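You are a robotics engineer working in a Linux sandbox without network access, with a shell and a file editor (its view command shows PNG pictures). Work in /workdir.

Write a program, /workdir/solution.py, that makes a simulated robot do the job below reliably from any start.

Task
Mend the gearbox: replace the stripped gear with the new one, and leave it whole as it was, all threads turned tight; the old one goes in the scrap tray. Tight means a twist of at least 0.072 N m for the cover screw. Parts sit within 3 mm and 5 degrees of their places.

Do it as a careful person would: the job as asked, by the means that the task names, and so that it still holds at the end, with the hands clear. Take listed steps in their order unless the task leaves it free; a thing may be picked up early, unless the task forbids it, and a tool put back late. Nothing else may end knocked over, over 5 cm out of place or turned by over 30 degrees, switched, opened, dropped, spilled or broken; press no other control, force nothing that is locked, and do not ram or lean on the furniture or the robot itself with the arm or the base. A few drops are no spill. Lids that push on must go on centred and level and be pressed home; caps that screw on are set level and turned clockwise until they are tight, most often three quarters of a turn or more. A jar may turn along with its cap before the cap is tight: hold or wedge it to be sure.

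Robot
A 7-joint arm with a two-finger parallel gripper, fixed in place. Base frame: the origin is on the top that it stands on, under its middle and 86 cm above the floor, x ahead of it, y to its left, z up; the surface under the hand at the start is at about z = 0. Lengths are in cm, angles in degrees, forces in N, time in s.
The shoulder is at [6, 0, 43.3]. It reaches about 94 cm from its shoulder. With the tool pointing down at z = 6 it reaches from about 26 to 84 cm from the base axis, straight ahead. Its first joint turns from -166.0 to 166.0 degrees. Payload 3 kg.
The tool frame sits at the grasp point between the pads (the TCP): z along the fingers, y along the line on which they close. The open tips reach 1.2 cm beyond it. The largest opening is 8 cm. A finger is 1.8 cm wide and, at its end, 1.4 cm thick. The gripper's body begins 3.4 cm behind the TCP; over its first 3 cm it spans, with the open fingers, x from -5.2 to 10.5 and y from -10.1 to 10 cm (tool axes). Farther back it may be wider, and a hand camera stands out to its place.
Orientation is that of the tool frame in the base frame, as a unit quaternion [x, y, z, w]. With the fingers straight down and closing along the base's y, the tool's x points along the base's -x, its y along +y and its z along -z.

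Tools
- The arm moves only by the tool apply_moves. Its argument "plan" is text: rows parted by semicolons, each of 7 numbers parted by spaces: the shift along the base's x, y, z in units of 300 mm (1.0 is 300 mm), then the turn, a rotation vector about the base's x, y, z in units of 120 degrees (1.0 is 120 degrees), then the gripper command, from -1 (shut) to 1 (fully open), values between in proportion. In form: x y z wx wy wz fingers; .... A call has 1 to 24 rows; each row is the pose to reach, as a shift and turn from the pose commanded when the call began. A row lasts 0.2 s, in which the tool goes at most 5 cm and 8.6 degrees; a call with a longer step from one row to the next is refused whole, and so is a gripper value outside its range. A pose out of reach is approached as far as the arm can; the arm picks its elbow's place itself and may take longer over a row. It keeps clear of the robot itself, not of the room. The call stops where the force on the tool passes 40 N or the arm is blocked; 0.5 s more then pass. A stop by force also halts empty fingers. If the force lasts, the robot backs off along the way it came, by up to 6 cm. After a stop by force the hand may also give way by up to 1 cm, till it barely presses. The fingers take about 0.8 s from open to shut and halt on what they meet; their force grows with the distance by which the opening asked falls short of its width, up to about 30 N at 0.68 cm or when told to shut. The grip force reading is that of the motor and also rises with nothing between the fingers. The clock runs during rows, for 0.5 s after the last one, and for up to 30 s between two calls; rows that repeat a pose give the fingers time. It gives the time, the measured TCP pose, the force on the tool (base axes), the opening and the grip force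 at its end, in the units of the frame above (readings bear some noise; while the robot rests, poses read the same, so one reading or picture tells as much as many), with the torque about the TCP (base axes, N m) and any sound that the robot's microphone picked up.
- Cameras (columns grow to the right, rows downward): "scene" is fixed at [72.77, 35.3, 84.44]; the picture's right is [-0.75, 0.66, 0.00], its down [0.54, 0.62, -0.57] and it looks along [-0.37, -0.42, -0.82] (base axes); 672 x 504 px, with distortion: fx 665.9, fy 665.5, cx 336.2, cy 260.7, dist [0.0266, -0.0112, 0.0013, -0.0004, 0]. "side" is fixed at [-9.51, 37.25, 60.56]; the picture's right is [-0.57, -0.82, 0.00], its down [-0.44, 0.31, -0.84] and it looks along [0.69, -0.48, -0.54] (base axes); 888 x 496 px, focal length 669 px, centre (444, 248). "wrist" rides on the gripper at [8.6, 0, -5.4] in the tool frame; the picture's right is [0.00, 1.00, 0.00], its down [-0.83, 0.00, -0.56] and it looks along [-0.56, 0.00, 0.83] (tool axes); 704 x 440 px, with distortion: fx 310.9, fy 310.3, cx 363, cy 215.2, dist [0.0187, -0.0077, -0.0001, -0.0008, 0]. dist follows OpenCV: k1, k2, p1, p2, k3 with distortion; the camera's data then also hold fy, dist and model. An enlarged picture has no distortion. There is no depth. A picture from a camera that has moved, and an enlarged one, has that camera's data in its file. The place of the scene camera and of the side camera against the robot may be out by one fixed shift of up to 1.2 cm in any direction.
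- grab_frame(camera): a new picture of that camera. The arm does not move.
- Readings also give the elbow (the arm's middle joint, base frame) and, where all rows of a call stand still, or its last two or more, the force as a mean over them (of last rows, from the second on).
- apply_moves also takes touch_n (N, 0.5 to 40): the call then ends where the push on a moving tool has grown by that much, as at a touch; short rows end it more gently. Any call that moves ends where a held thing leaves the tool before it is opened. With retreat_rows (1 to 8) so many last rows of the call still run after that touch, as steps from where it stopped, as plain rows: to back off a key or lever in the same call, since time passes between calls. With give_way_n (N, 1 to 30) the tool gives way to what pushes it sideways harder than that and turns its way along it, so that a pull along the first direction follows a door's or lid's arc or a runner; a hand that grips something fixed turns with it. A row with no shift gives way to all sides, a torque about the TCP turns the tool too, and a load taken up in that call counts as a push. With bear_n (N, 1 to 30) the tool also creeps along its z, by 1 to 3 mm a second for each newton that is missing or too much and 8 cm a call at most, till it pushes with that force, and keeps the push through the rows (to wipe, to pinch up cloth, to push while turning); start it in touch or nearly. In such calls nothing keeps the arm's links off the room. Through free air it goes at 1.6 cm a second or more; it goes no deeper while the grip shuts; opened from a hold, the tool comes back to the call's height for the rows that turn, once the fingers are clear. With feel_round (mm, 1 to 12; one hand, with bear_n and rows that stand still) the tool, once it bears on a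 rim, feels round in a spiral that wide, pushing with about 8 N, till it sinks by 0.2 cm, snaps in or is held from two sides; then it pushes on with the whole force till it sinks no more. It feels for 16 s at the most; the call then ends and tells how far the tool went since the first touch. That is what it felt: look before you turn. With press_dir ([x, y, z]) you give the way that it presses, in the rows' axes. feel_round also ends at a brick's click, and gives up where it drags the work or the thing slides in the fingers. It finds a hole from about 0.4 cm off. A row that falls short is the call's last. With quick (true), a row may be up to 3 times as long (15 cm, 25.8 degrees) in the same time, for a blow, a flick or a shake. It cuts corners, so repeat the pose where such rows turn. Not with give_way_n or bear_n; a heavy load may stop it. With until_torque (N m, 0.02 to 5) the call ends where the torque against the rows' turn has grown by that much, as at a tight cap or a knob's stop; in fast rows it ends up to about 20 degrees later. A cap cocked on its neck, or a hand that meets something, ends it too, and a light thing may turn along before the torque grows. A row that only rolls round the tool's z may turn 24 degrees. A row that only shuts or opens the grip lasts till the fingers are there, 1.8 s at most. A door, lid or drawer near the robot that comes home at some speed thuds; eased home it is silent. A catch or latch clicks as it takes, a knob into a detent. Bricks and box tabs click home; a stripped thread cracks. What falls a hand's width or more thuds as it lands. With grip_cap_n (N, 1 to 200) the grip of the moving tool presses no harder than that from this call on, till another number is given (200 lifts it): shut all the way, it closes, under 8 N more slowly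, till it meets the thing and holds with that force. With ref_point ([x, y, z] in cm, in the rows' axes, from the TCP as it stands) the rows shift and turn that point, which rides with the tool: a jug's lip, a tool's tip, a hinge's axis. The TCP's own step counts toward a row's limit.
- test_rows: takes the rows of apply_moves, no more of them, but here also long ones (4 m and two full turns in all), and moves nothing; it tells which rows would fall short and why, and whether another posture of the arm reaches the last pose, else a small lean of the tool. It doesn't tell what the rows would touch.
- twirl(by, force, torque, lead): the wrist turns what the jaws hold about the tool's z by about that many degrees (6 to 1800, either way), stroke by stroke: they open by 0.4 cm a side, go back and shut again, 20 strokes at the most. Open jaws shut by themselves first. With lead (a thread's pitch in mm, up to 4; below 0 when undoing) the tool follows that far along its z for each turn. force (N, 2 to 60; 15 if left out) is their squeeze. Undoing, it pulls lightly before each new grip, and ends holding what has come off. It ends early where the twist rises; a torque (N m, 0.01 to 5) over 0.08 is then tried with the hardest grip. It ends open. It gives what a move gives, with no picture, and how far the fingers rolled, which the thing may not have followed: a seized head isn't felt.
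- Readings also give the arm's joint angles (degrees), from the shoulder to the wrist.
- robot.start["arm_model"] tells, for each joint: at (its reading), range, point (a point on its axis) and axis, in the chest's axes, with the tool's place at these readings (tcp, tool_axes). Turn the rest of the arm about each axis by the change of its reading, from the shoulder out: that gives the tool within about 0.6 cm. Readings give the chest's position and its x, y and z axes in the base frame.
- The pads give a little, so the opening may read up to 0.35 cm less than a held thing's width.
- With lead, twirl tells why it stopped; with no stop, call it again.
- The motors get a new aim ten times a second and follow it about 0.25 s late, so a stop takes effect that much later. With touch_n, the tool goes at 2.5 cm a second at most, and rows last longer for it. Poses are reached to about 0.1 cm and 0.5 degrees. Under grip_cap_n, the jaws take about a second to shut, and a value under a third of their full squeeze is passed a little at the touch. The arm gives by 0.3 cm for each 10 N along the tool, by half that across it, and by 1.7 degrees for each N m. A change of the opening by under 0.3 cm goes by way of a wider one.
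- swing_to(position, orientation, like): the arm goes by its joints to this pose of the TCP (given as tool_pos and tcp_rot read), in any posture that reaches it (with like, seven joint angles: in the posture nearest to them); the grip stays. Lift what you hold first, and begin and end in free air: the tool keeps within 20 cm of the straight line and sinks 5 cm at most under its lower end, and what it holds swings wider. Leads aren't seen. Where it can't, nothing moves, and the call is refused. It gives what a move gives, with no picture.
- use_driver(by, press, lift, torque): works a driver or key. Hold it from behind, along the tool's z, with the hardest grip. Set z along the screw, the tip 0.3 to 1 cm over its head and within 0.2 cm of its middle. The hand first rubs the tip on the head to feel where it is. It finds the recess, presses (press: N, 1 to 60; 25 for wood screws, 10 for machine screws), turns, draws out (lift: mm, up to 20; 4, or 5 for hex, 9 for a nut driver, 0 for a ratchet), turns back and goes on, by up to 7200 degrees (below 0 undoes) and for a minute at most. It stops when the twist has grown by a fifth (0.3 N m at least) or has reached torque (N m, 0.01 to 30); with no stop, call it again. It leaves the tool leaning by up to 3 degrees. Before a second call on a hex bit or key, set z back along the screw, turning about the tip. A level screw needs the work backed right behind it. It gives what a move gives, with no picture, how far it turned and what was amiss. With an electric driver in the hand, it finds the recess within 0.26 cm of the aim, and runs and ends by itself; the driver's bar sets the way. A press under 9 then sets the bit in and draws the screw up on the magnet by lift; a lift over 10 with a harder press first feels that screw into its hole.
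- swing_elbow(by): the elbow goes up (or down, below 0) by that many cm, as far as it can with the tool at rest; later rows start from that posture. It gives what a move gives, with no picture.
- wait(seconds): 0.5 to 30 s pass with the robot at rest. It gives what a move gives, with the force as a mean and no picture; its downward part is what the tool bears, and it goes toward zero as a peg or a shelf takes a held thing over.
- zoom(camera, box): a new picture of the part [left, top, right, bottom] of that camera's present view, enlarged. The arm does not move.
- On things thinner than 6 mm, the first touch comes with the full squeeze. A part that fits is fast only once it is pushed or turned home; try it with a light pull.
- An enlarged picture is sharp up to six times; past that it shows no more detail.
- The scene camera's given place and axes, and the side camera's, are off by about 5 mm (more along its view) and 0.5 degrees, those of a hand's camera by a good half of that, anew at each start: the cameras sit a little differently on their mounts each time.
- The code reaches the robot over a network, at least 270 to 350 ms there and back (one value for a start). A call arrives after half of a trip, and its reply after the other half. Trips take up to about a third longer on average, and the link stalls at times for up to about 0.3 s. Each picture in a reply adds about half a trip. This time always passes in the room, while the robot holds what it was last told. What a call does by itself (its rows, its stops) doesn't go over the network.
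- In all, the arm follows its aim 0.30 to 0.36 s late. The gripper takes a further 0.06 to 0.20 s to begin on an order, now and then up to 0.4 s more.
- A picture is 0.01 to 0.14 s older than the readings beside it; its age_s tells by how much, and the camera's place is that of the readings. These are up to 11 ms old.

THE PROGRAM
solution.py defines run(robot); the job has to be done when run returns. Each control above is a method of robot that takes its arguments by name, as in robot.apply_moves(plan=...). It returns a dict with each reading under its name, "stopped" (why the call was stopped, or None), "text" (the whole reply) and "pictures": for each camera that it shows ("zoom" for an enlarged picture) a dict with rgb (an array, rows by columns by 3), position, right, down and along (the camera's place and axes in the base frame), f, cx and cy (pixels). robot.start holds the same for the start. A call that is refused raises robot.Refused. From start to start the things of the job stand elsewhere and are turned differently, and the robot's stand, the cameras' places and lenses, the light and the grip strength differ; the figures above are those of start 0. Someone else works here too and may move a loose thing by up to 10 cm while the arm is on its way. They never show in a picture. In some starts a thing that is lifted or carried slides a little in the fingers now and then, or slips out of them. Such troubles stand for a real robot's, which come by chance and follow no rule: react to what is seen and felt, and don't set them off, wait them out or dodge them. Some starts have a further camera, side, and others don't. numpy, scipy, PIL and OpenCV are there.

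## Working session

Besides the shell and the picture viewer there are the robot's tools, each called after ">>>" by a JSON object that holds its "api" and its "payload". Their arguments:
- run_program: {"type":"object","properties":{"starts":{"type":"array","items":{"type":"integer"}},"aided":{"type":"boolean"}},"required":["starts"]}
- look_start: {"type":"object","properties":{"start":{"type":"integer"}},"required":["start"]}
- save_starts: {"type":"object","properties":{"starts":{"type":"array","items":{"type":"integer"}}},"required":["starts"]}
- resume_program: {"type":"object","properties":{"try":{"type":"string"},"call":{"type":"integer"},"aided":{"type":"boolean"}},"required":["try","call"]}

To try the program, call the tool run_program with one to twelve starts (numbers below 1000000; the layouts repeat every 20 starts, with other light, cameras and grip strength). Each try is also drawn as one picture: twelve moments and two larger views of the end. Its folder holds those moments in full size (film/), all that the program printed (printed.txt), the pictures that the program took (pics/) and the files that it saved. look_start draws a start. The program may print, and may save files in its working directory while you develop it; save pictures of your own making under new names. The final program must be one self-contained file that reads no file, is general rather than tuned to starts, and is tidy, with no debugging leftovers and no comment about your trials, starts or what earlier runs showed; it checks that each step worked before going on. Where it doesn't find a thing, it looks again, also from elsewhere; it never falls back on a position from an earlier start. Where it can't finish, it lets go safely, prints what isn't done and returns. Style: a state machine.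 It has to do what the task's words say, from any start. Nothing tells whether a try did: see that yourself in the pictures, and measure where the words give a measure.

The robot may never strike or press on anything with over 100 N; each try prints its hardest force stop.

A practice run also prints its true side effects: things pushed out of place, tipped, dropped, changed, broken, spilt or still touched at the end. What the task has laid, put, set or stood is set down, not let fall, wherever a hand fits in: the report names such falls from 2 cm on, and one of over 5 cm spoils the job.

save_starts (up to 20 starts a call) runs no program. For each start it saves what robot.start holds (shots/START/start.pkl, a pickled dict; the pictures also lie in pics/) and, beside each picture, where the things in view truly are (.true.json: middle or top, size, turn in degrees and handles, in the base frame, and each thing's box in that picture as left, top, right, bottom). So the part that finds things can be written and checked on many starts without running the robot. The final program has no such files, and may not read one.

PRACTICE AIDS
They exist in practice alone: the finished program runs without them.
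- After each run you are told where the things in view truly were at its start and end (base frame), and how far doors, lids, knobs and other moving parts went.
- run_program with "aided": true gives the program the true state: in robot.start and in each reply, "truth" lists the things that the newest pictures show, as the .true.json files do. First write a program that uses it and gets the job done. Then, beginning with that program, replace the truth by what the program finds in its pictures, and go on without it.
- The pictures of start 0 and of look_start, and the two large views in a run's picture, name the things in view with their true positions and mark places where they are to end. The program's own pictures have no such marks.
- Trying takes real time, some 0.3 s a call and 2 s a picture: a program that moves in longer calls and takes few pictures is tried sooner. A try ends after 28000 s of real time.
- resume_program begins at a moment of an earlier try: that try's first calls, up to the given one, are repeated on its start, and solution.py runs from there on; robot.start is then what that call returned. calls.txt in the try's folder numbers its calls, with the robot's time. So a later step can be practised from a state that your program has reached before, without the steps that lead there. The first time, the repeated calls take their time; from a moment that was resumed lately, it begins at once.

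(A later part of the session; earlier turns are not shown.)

>>> {"api": "run_program", "payload": {"starts": [3012,3013,3014,3015,3016,3017,3018,3019,2115,2135,3025,3028], "aided": false}}

```text
start 3012: the program ran to its end; ended at 1024 s after 512 calls; force stops 0; side effects: none; picture: runs/051_start3012/film.png
truly, at the start (base frame, cm): black gear middle [58.7, -4.9, 6.4], turned 180.0 degrees; new gear middle [74.9, -0.4, 1.5], turned 180.0 degrees; brass output gear middle [52.8, -4.9, 8.4], turned 180.0 degrees; gearbox cover middle [55.9, -4.9, 8.9], turned 180.0 degrees; cover screw middle [63.2, -4.9, 8.2], turned 180.0 degrees; cover screw middle [48.6, -4.9, 8.2], turned 180.0 degrees; stripped gear middle [55.9, -4.9, 6.7], turned 180.0 degrees; scrap tray top [39.3, -10.6, 0.4], turned -2.0 degrees; scrap tray middle [39.3, -10.6, 1.3], turned -2.0 degrees; leaflet middle [62.9, -28.8, 13.3], turned 177.0 degrees; cross screwdriver middle [34.2, 9.2, 1.5], turned 171.0 degrees
truly, at the end (base frame, cm): black gear middle [58.7, -4.9, 6.4], turned 180.0 degrees; new gear middle [55.9, -4.9, 6.7], turned 180.0 degrees; brass output gear middle [52.8, -4.9, 8.4], turned -180.0 degrees; gearbox cover middle [55.9, -4.9, 8.9], turned -180.0 degrees; cover screw middle [63.2, -4.9, 8.2], turned -176.0 degrees; cover screw middle [48.6, -4.9, 8.2], turned -168.0 degrees; stripped gear middle [37.0, -10.2, 1.5], turned 81.0 degrees; scrap tray top [39.3, -10.6, 0.4], turned -2.0 degrees; leaflet middle [62.9, -28.8, 13.3], turned 177.0 degrees; scrap tray middle [39.3, -10.6, 1.3], turned -2.0 degrees; cross screwdriver middle [34.2, 9.2, 1.5], turned 171.0 degrees
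The gearbox is mended.

start 3013: the program ran to its end; ended at 1055 s after 502 calls; force stops 0; side effects: none; picture: runs/051_start3013/film.png
truly, at the start (base frame, cm): black gear middle [48.7, -4.9, 6.4], turned 180.0 degrees; new gear middle [64.9, -0.4, 1.5], turned 180.0 degrees; brass output gear middle [42.8, -4.9, 8.4], turned 180.0 degrees; gearbox cover middle [45.9, -4.9, 8.9], turned 180.0 degrees; cover screw middle [53.2, -4.9, 8.2], turned 180.0 degrees; cover screw middle [38.6, -4.9, 8.2], turned 180.0 degrees; stripped gear middle [45.9, -4.9, 6.7], turned 180.0 degrees; scrap tray top [24.8, -10.1, 0.4], turned 141.0 degrees; leaflet middle [55.9, -27.1, 13.3], turned 177.0 degrees; scrap tray middle [24.8, -10.1, 1.3], turned 141.0 degrees; black tool tray middle [1.6, -32.5, 3.0], turned 180.0 degrees; black wall adapter middle [60.0, -55.3, 17.0], turned 180.0 degrees
truly, at the end (base frame, cm): black gear middle [48.7, -4.9, 6.4], turned 180.0 degrees; new gear middle [45.9, -4.9, 6.7], turned 179.0 degrees; brass output gear middle [42.8, -4.9, 8.4], turned 180.0 degrees; gearbox cover middle [45.9, -4.9, 8.9], turned -179.0 degrees; cover screw middle [53.2, -4.9, 8.2], turned -177.0 degrees; cover screw middle [38.6, -4.9, 8.2], turned -169.0 degrees; stripped gear middle [26.9, -11.2, 1.5], turned 90.0 degrees; scrap tray top [24.8, -10.1, 0.4], turned 141.0 degrees; leaflet middle [55.9, -27.1, 13.3], turned 177.0 degrees; scrap tray middle [24.8, -10.1, 1.3], turned 141.0 degrees; cross screwdriver middle [25.3, 10.4, 1.5], turned 173.0 degrees
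The gearbox is mended.

start 3014: the program ran to its end; ended at 1007 s after 519 calls; force stops 0; side effects: none; picture: runs/051_start3014/film.png
truly, at the start (base frame, cm): black gear middle [58.7, -4.9, 6.4], turned 180.0 degrees; new gear middle [74.9, -0.4, 1.5], turned 180.0 degrees; brass output gear middle [52.8, -4.9, 8.4], turned 180.0 degrees; gearbox cover middle [55.9, -4.9, 8.9], turned 180.0 degrees; cover screw middle [63.2, -4.9, 8.2], turned 180.0 degrees; cover screw middle [48.6, -4.9, 8.2], turned 180.0 degrees; stripped gear middle [55.9, -4.9, 6.7], turned 180.0 degrees; scrap tray top [38.2, -4.9, 0.4], turned 87.0 degrees; leaflet middle [56.3, -25.8, 13.3], turned 179.0 degrees; black tool tray middle [11.6, -32.5, 3.0], turned 180.0 degrees; scrap tray middle [38.2, -4.9, 1.3], turned 87.0 degrees; orange desoldering pump middle [6.6, -33.5, 1.5], turned -172.0 degrees
truly, at the end (base frame, cm): black gear middle [58.7, -4.9, 6.4], turned 180.0 degrees; new gear middle [55.9, -4.9, 6.7], turned 178.0 degrees; brass output gear middle [52.8, -4.9, 8.4], turned 180.0 degrees; gearbox cover middle [55.9, -4.9, 8.9], turned -180.0 degrees; cover screw middle [63.2, -4.9, 8.2], turned -175.0 degrees; cover screw middle [48.6, -4.9, 8.2], turned -177.0 degrees; stripped gear middle [37.6, -3.1, 1.5], turned 169.0 degrees; scrap tray top [38.2, -4.9, 0.4], turned 87.0 degrees; leaflet middle [56.3, -25.8, 13.3], turned 179.0 degrees; scrap tray middle [38.2, -4.9, 1.3], turned 87.0 degrees; cross screwdriver middle [35.5, 7.4, 1.5], turned -176.0 degrees
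The gearbox is mended.

start 3015: the program ran to its end; ended at 1093 s after 542 calls; force stops 0; side effects: none; picture: runs/051_start3015/film.png
truly, at the start (base frame, cm): black gear middle [4.9, 58.7, 6.4], turned -90.0 degrees; new gear middle [0.4, 74.9, 1.5], turned -90.0 degrees; brass output gear middle [4.9, 52.8, 8.4], turned -90.0 degrees; gearbox cover middle [4.9, 55.9, 8.9], turned -90.0 degrees; cover screw middle [4.9, 63.2, 8.2], turned -90.0 degrees; cover screw middle [4.9, 48.6, 8.2], turned -90.0 degrees; stripped gear middle [4.9, 55.9, 6.7], turned -90.0 degrees; scrap tray top [11.3, 34.5, 0.4], turned -100.0 degrees; cross screwdriver middle [-2.3, 28.1, 1.5], turned -89.0 degrees; scrap tray middle [11.3, 34.5, 1.3], turned -100.0 degrees
truly, at the end (base frame, cm): black gear middle [4.9, 58.7, 6.4], turned -90.0 degrees; new gear middle [4.9, 55.9, 6.7], turned -90.0 degrees; brass output gear middle [4.9, 52.8, 8.4], turned -93.0 degrees; gearbox cover middle [4.9, 55.9, 8.9], turned -90.0 degrees; cover screw middle [4.9, 63.2, 8.2], turned -87.0 degrees; cover screw middle [4.9, 48.6, 8.2], turned -85.0 degrees; stripped gear middle [11.0, 34.5, 1.5], turned 178.0 degrees; scrap tray top [11.3, 34.5, 0.4], turned -100.0 degrees; leaflet middle [31.3, 57.8, 13.3], turned -99.0 degrees; scrap tray middle [11.3, 34.5, 1.3], turned -100.0 degrees
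The gearbox is mended.

start 3016: the program ran to its end; ended at 1093 s after 538 calls; force stops 0; side effects: none; picture: runs/051_start3016/film.png
truly, at the start (base frame, cm): black gear middle [58.7, -4.9, 6.4], turned 180.0 degrees; new gear middle [74.9, -0.4, 1.5], turned 180.0 degrees; brass output gear middle [52.8, -4.9, 8.4], turned 180.0 degrees; gearbox cover middle [55.9, -4.9, 8.9], turned 180.0 degrees; cover screw middle [63.2, -4.9, 8.2], turned 180.0 degrees; cover screw middle [48.6, -4.9, 8.2], turned 180.0 degrees; stripped gear middle [55.9, -4.9, 6.7], turned 180.0 degrees; scrap tray top [30.3, -9.5, 0.4], turned 164.0 degrees; cross screwdriver middle [39.2, 3.9, 1.5], turned -157.0 degrees; scrap tray middle [30.3, -9.5, 1.3], turned 164.0 degrees; leaflet middle [64.0, -31.9, 13.3], turned 166.0 degrees
truly, at the end (base frame, cm): black gear middle [58.7, -4.9, 6.4], turned 180.0 degrees; new gear middle [55.9, -4.9, 6.7], turned 179.0 degrees; brass output gear middle [52.8, -4.9, 8.4], turned -179.0 degrees; gearbox cover middle [55.9, -4.9, 8.9], turned -180.0 degrees; cover screw middle [63.2, -4.9, 8.2], turned -173.0 degrees; cover screw middle [48.6, -4.9, 8.2], turned -165.0 degrees; stripped gear middle [30.6, -9.2, 1.5], turned 90.0 degrees; scrap tray top [30.3, -9.5, 0.4], turned 164.0 degrees; leaflet middle [64.0, -31.9, 13.3], turned 166.0 degrees; cross screwdriver middle [39.2, 3.9, 1.5], turned -157.0 degrees; scrap tray middle [30.3, -9.5, 1.3], turned 164.0 degrees
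The gearbox is mended.

start 3017: the program ran to its end; ended at 1051 s after 527 calls; force stops 0; side effects: none; picture: runs/051_start3017/film.png
truly, at the start (base frame, cm): black gear middle [4.9, 58.7, 6.4], turned -90.0 degrees; new gear middle [0.4, 74.9, 1.5], turned -90.0 degrees; brass output gear middle [4.9, 52.8, 8.4], turned -90.0 degrees; gearbox cover middle [4.9, 55.9, 8.9], turned -90.0 degrees; cover screw middle [4.9, 63.2, 8.2], turned -90.0 degrees; cover screw middle [4.9, 48.6, 8.2], turned -90.0 degrees; stripped gear middle [4.9, 55.9, 6.7], turned -90.0 degrees; scrap tray top [8.1, 31.8, 0.4], turned -86.0 degrees; cross screwdriver middle [-2.6, 31.4, 1.5], turned -81.0 degrees; leaflet middle [30.7, 59.2, 13.3], turned -85.0 degrees; scrap tray middle [8.1, 31.8, 1.3], turned -86.0 degrees
truly, at the end (base frame, cm): black gear middle [4.9, 58.7, 6.4], turned -90.0 degrees; new gear middle [4.9, 55.9, 6.7], turned -90.0 degrees; brass output gear middle [4.9, 52.8, 8.4], turned -90.0 degrees; gearbox cover middle [4.9, 55.9, 8.9], turned -90.0 degrees; cover screw middle [4.9, 63.2, 8.2], turned -86.0 degrees; cover screw middle [4.9, 48.6, 8.2], turned -71.0 degrees; stripped gear middle [9.0, 33.8, 1.5], turned -172.0 degrees; scrap tray top [8.1, 31.8, 0.4], turned -86.0 degrees; leaflet middle [30.7, 59.2, 13.3], turned -85.0 degrees; cross screwdriver middle [-2.6, 31.4, 1.5], turned -81.0 degrees; scrap tray middle [8.1, 31.8, 1.3], turned -86.0 degrees
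The gearbox is mended.

start 3018: the program ran to its end; ended at 1021 s after 510 calls; force stops 0; side effects: none; picture: runs/051_start3018/film.png
truly, at the start (base frame, cm): black gear middle [4.9, 58.7, 6.4], turned -90.0 degrees; new gear middle [0.4, 74.9, 1.5], turned -90.0 degrees; brass output gear middle [4.9, 52.8, 8.4], turned -90.0 degrees; gearbox cover middle [4.9, 55.9, 8.9], turned -90.0 degrees; cover screw middle [4.9, 63.2, 8.2], turned -90.0 degrees; cover screw middle [4.9, 48.6, 8.2], turned -90.0 degrees; stripped gear middle [4.9, 55.9, 6.7], turned -90.0 degrees; scrap tray top [10.4, 36.7, 0.4], turned -76.0 degrees; cross screwdriver middle [-1.1, 29.5, 1.5], turned -99.0 degrees; scrap tray middle [10.4, 36.7, 1.3], turned -76.0 degrees; leaflet middle [33.0, 57.1, 13.3], turned -78.0 degrees
truly, at the end (base frame, cm): black gear middle [4.9, 58.7, 6.4], turned -90.0 degrees; new gear middle [4.9, 55.9, 6.7], turned -90.0 degrees; brass output gear middle [4.9, 52.8, 8.4], turned -91.0 degrees; gearbox cover middle [4.9, 55.9, 8.9], turned -90.0 degrees; cover screw middle [4.9, 63.2, 8.2], turned -93.0 degrees; cover screw middle [4.9, 48.6, 8.2], turned -72.0 degrees; stripped gear middle [10.6, 34.3, 1.5], turned -177.0 degrees; scrap tray top [10.4, 36.7, 0.4], turned -76.0 degrees; leaflet middle [33.0, 57.1, 13.3], turned -78.0 degrees; scrap tray middle [10.4, 36.7, 1.3], turned -76.0 degrees; cross screwdriver middle [-1.1, 29.5, 1.5], turned -99.0 degrees
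The gearbox is mended.

start 3019: the program ran to its end; ended at 996 s after 501 calls; force stops 0; side effects: none; picture: runs/051_start3019/film.png
truly, at the start (base frame, cm): black gear middle [48.7, -4.9, 6.4], turned 180.0 degrees; new gear middle [64.9, -0.4, 1.5], turned 180.0 degrees; brass output gear middle [42.8, -4.9, 8.4], turned 180.0 degrees; gearbox cover middle [45.9, -4.9, 8.9], turned 180.0 degrees; cover screw middle [53.2, -4.9, 8.2], turned 180.0 degrees; cover screw middle [38.6, -4.9, 8.2], turned 180.0 degrees; stripped gear middle [45.9, -4.9, 6.7], turned 180.0 degrees; scrap tray top [29.9, -6.0, 0.4], turned 179.0 degrees; leaflet middle [47.9, -30.9, 13.3], turned -169.0 degrees; black wall adapter middle [60.0, -55.3, 17.0], turned 180.0 degrees; scrap tray middle [29.9, -6.0, 1.3], turned 179.0 degrees; cross screwdriver middle [36.5, 2.4, 1.5], turned 180.0 degrees; outlet box middle [60.0, -59.9, 14.0], turned 180.0 degrees
truly, at the end (base frame, cm): black gear middle [48.7, -4.9, 6.4], turned 180.0 degrees; new gear middle [45.9, -4.9, 6.7], turned 180.0 degrees; brass output gear middle [42.8, -4.9, 8.4], turned -180.0 degrees; gearbox cover middle [45.9, -4.9, 8.9], turned -180.0 degrees; cover screw middle [53.2, -4.9, 8.2], turned -164.0 degrees; cover screw middle [38.6, -4.9, 8.2], turned -172.0 degrees; stripped gear middle [29.7, -5.8, 1.5], turned 178.0 degrees; scrap tray top [29.9, -6.0, 0.4], turned 179.0 degrees; cross screwdriver middle [36.5, 2.4, 1.5], turned 180.0 degrees; leaflet middle [47.9, -30.9, 13.3], turned -169.0 degrees; scrap tray middle [29.9, -6.0, 1.3], turned 179.0 degrees
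The gearbox is mended.

start 2115: the program ran to its end; ended at 1083 s after 550 calls; force stops 0; side effects: none; picture: runs/051_start2115/film.png
truly, at the start (base frame, cm): black gear middle [4.9, 58.7, 6.4], turned -90.0 degrees; new gear middle [0.4, 74.9, 1.5], turned -90.0 degrees; brass output gear middle [4.9, 52.8, 8.4], turned -90.0 degrees; gearbox cover middle [4.9, 55.9, 8.9], turned -90.0 degrees; cover screw middle [4.9, 63.2, 8.2], turned -90.0 degrees; cover screw middle [4.9, 48.6, 8.2], turned -90.0 degrees; stripped gear middle [4.9, 55.9, 6.7], turned -90.0 degrees; scrap tray top [11.3, 34.5, 0.4], turned -100.0 degrees
truly, at the end (base frame, cm): black gear middle [4.9, 58.7, 6.4], turned -90.0 degrees; new gear middle [4.9, 55.9, 6.7], turned -90.0 degrees; brass output gear middle [4.9, 52.8, 8.4], turned -91.0 degrees; gearbox cover middle [4.9, 55.9, 8.9], turned -91.0 degrees; cover screw middle [4.9, 63.2, 8.2], turned -75.0 degrees; cover screw middle [4.9, 48.6, 8.2], turned -82.0 degrees; stripped gear middle [11.0, 34.4, 1.5], turned -179.0 degrees; scrap tray top [11.3, 34.5, 0.4], turned -100.0 degrees; leaflet middle [31.3, 57.8, 13.3], turned -99.0 degrees; scrap tray middle [11.3, 34.5, 1.3], turned -100.0 degrees
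The gearbox is mended.

start 2135: the program ran to its end; ended at 1075 s after 530 calls; force stops 0; side effects: none; picture: runs/051_start2135/film.png
truly, at the start (base frame, cm): black gear middle [4.9, 58.7, 6.4], turned -90.0 degrees; new gear middle [0.4, 74.9, 1.5], turned -90.0 degrees; brass output gear middle [4.9, 52.8, 8.4], turned -90.0 degrees; gearbox cover middle [4.9, 55.9, 8.9], turned -90.0 degrees; cover screw middle [4.9, 63.2, 8.2], turned -90.0 degrees; cover screw middle [4.9, 48.6, 8.2], turned -90.0 degrees; stripped gear middle [4.9, 55.9, 6.7], turned -90.0 degrees; scrap tray top [11.3, 34.5, 0.4], turned -100.0 degrees; cross screwdriver middle [-2.3, 28.1, 1.5], turned -89.0 degrees
truly, at the end (base frame, cm): black gear middle [4.9, 58.7, 6.4], turned -90.0 degrees; new gear middle [4.9, 55.9, 6.7], turned -90.0 degrees; brass output gear middle [4.9, 52.8, 8.4], turned -90.0 degrees; gearbox cover middle [4.9, 55.9, 8.9], turned -90.0 degrees; cover screw middle [4.9, 63.2, 8.2], turned -72.0 degrees; cover screw middle [4.9, 48.6, 8.2], turned -81.0 degrees; stripped gear middle [10.5, 32.4, 1.5], turned 180.0 degrees; scrap tray top [11.3, 34.5, 0.4], turned -100.0 degrees; leaflet middle [31.3, 57.8, 13.3], turned -99.0 degrees; scrap tray middle [11.3, 34.5, 1.3], turned -100.0 degrees
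The gearbox is mended.

start 3025: the program ran to its end; ended at 1007 s after 494 calls; force stops 0; side effects: none; picture: runs/051_start3025/film.png
truly, at the start (base frame, cm): black gear middle [38.7, -4.9, 6.4], turned 180.0 degrees; new gear middle [54.9, -0.4, 1.5], turned 180.0 degrees; brass output gear middle [32.8, -4.9, 8.4], turned 180.0 degrees; gearbox cover middle [35.9, -4.9, 8.9], turned 180.0 degrees; cover screw middle [43.2, -4.9, 8.2], turned 180.0 degrees; cover screw middle [28.6, -4.9, 8.2], turned 180.0 degrees; stripped gear middle [35.9, -4.9, 6.7], turned 180.0 degrees; cross screwdriver middle [23.1, 2.6, 1.5], turned -147.0 degrees; scrap tray middle [23.4, -13.8, 1.3], turned 160.0 degrees; leaflet middle [37.1, -34.9, 13.3], turned 177.0 degrees
truly, at the end (base frame, cm): black gear middle [38.7, -4.9, 6.4], turned 180.0 degrees; new gear middle [35.9, -4.9, 6.7], turned 179.0 degrees; brass output gear middle [32.8, -4.9, 8.4], turned -180.0 degrees; gearbox cover middle [35.9, -4.9, 8.9], turned -180.0 degrees; cover screw middle [43.2, -4.9, 8.2], turned 180.0 degrees; cover screw middle [28.6, -4.9, 8.2], turned -171.0 degrees; stripped gear middle [22.9, -14.9, 1.5], turned 97.0 degrees; cross screwdriver middle [23.1, 2.6, 1.5], turned -147.0 degrees; leaflet middle [37.1, -34.9, 13.3], turned 177.0 degrees; scrap tray middle [23.4, -13.8, 1.3], turned 160.0 degrees
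The gearbox is mended.

start 3028: the program ran to its end; ended at 1069 s after 522 calls; force stops 0; side effects: none; picture: runs/051_start3028/film.png
truly, at the start (base frame, cm): black gear middle [38.7, -4.9, 6.4], turned 180.0 degrees; new gear middle [54.9, -0.4, 1.5], turned 180.0 degrees; brass output gear middle [32.8, -4.9, 8.4], turned 180.0 degrees; gearbox cover middle [35.9, -4.9, 8.9], turned 180.0 degrees; cover screw middle [43.2, -4.9, 8.2], turned 180.0 degrees; cover screw middle [28.6, -4.9, 8.2], turned 180.0 degrees; stripped gear middle [35.9, -4.9, 6.7], turned 180.0 degrees; scrap tray top [21.0, -13.0, 0.4], turned 103.0 degrees
truly, at the end (base frame, cm): black gear middle [38.7, -4.9, 6.4], turned 180.0 degrees; new gear middle [35.9, -4.9, 6.7], turned 179.0 degrees; brass output gear middle [32.8, -4.9, 8.4], turned 180.0 degrees; gearbox cover middle [35.9, -4.9, 8.9], turned -180.0 degrees; cover screw middle [43.2, -4.9, 8.2], turned -177.0 degrees; cover screw middle [28.6, -4.9, 8.2], turned -169.0 degrees; stripped gear middle [20.5, -15.8, 1.5], turned 90.0 degrees; scrap tray top [21.0, -13.0, 0.4], turned 103.0 degrees; cross screwdriver middle [24.3, 4.6, 1.5], turned 160.0 degrees; leaflet middle [39.7, -34.7, 13.3], turned -171.0 degrees; scrap tray middle [21.0, -13.0, 1.3], turned 103.0 degrees
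The gearbox is mended.
```

```bash
cd /workdir; cat runs/048_*/printed.txt runs/051_*/printed.txt | sort | uniq -c; cmp solution.py runs/051_start3028/solution.py && cmp solution.py runs/048_start3000/solution.py && echo "solution.py is the tested file"; grep -n "open(\|pickle\|truth\|log(\|probe" solution.py; ls runs/051_start3012/film; python3 - <<'E'
from PIL import Image, ImageDraw
import glob
ds=sorted(glob.glob('/workdir/runs/048_*'))+sorted(glob.glob('/workdir/runs/051_*'))
W,H=336,252
m=Image.new('RGB',(6*W,4*H))
for i,d in enumerate(ds):
    f=sorted(x for x in glob.glob(d+'/film/*') if x.endswith(('.png','.jpg')) and 'wrist' not in x)[-1]
    im=Image.open(f).convert('RGB').resize((W,H),Image.LANCZOS)
    ImageDraw.Draw(im).text((4,4),d[-4:],fill=(255,255,0))
    m.paste(im,(i%6*W,i//6*H))
m.save('/workdir/view/ends.png')
E
```

```text
     24 The gearbox is mended.
solution.py is the tested file
140:        self.colour = np.log(picture["rgb"].astype(np.float32) + 12)
00_0s.png
01_42s.png
02_83s.png
03_112s.png
04_163s.png
05_234s.png
06_327s.png
07_462s.png
08_650s.png
09_763s.png
10_892s.png
11_1024s.png
```

View /workdir/view/ends.png

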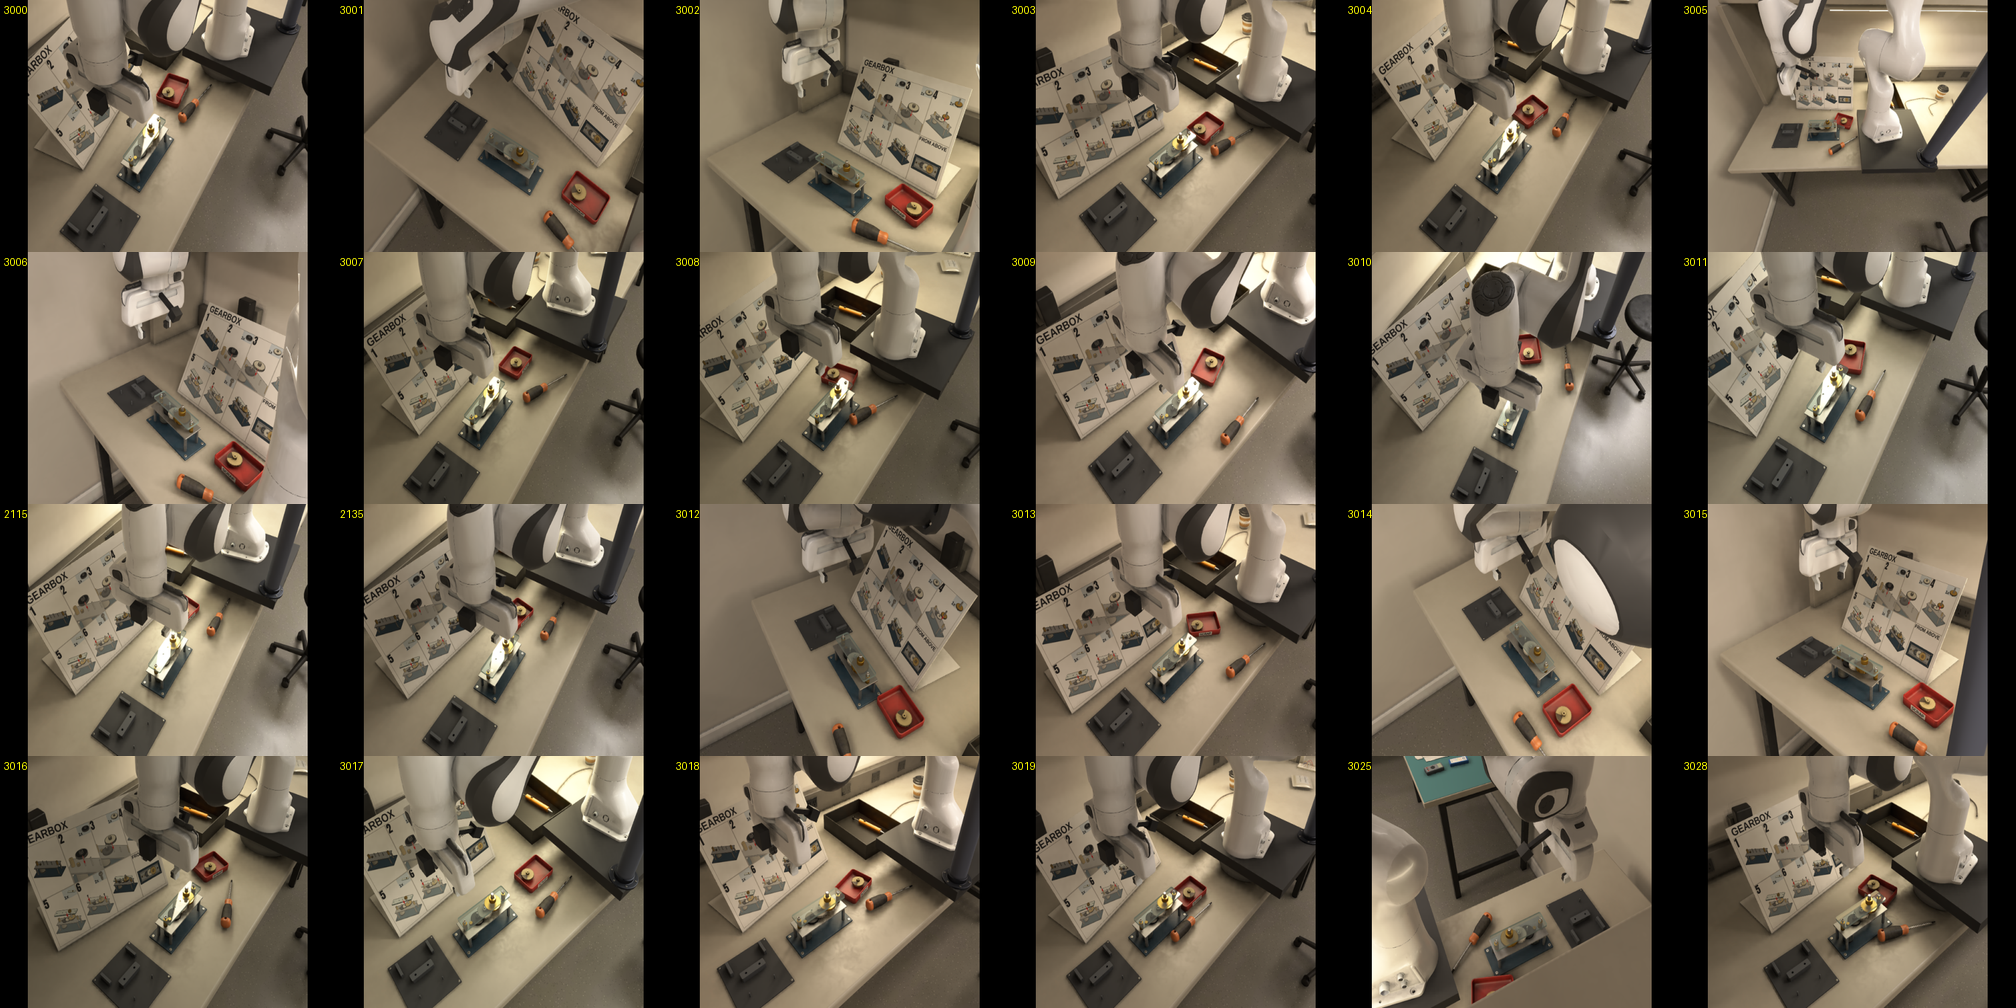

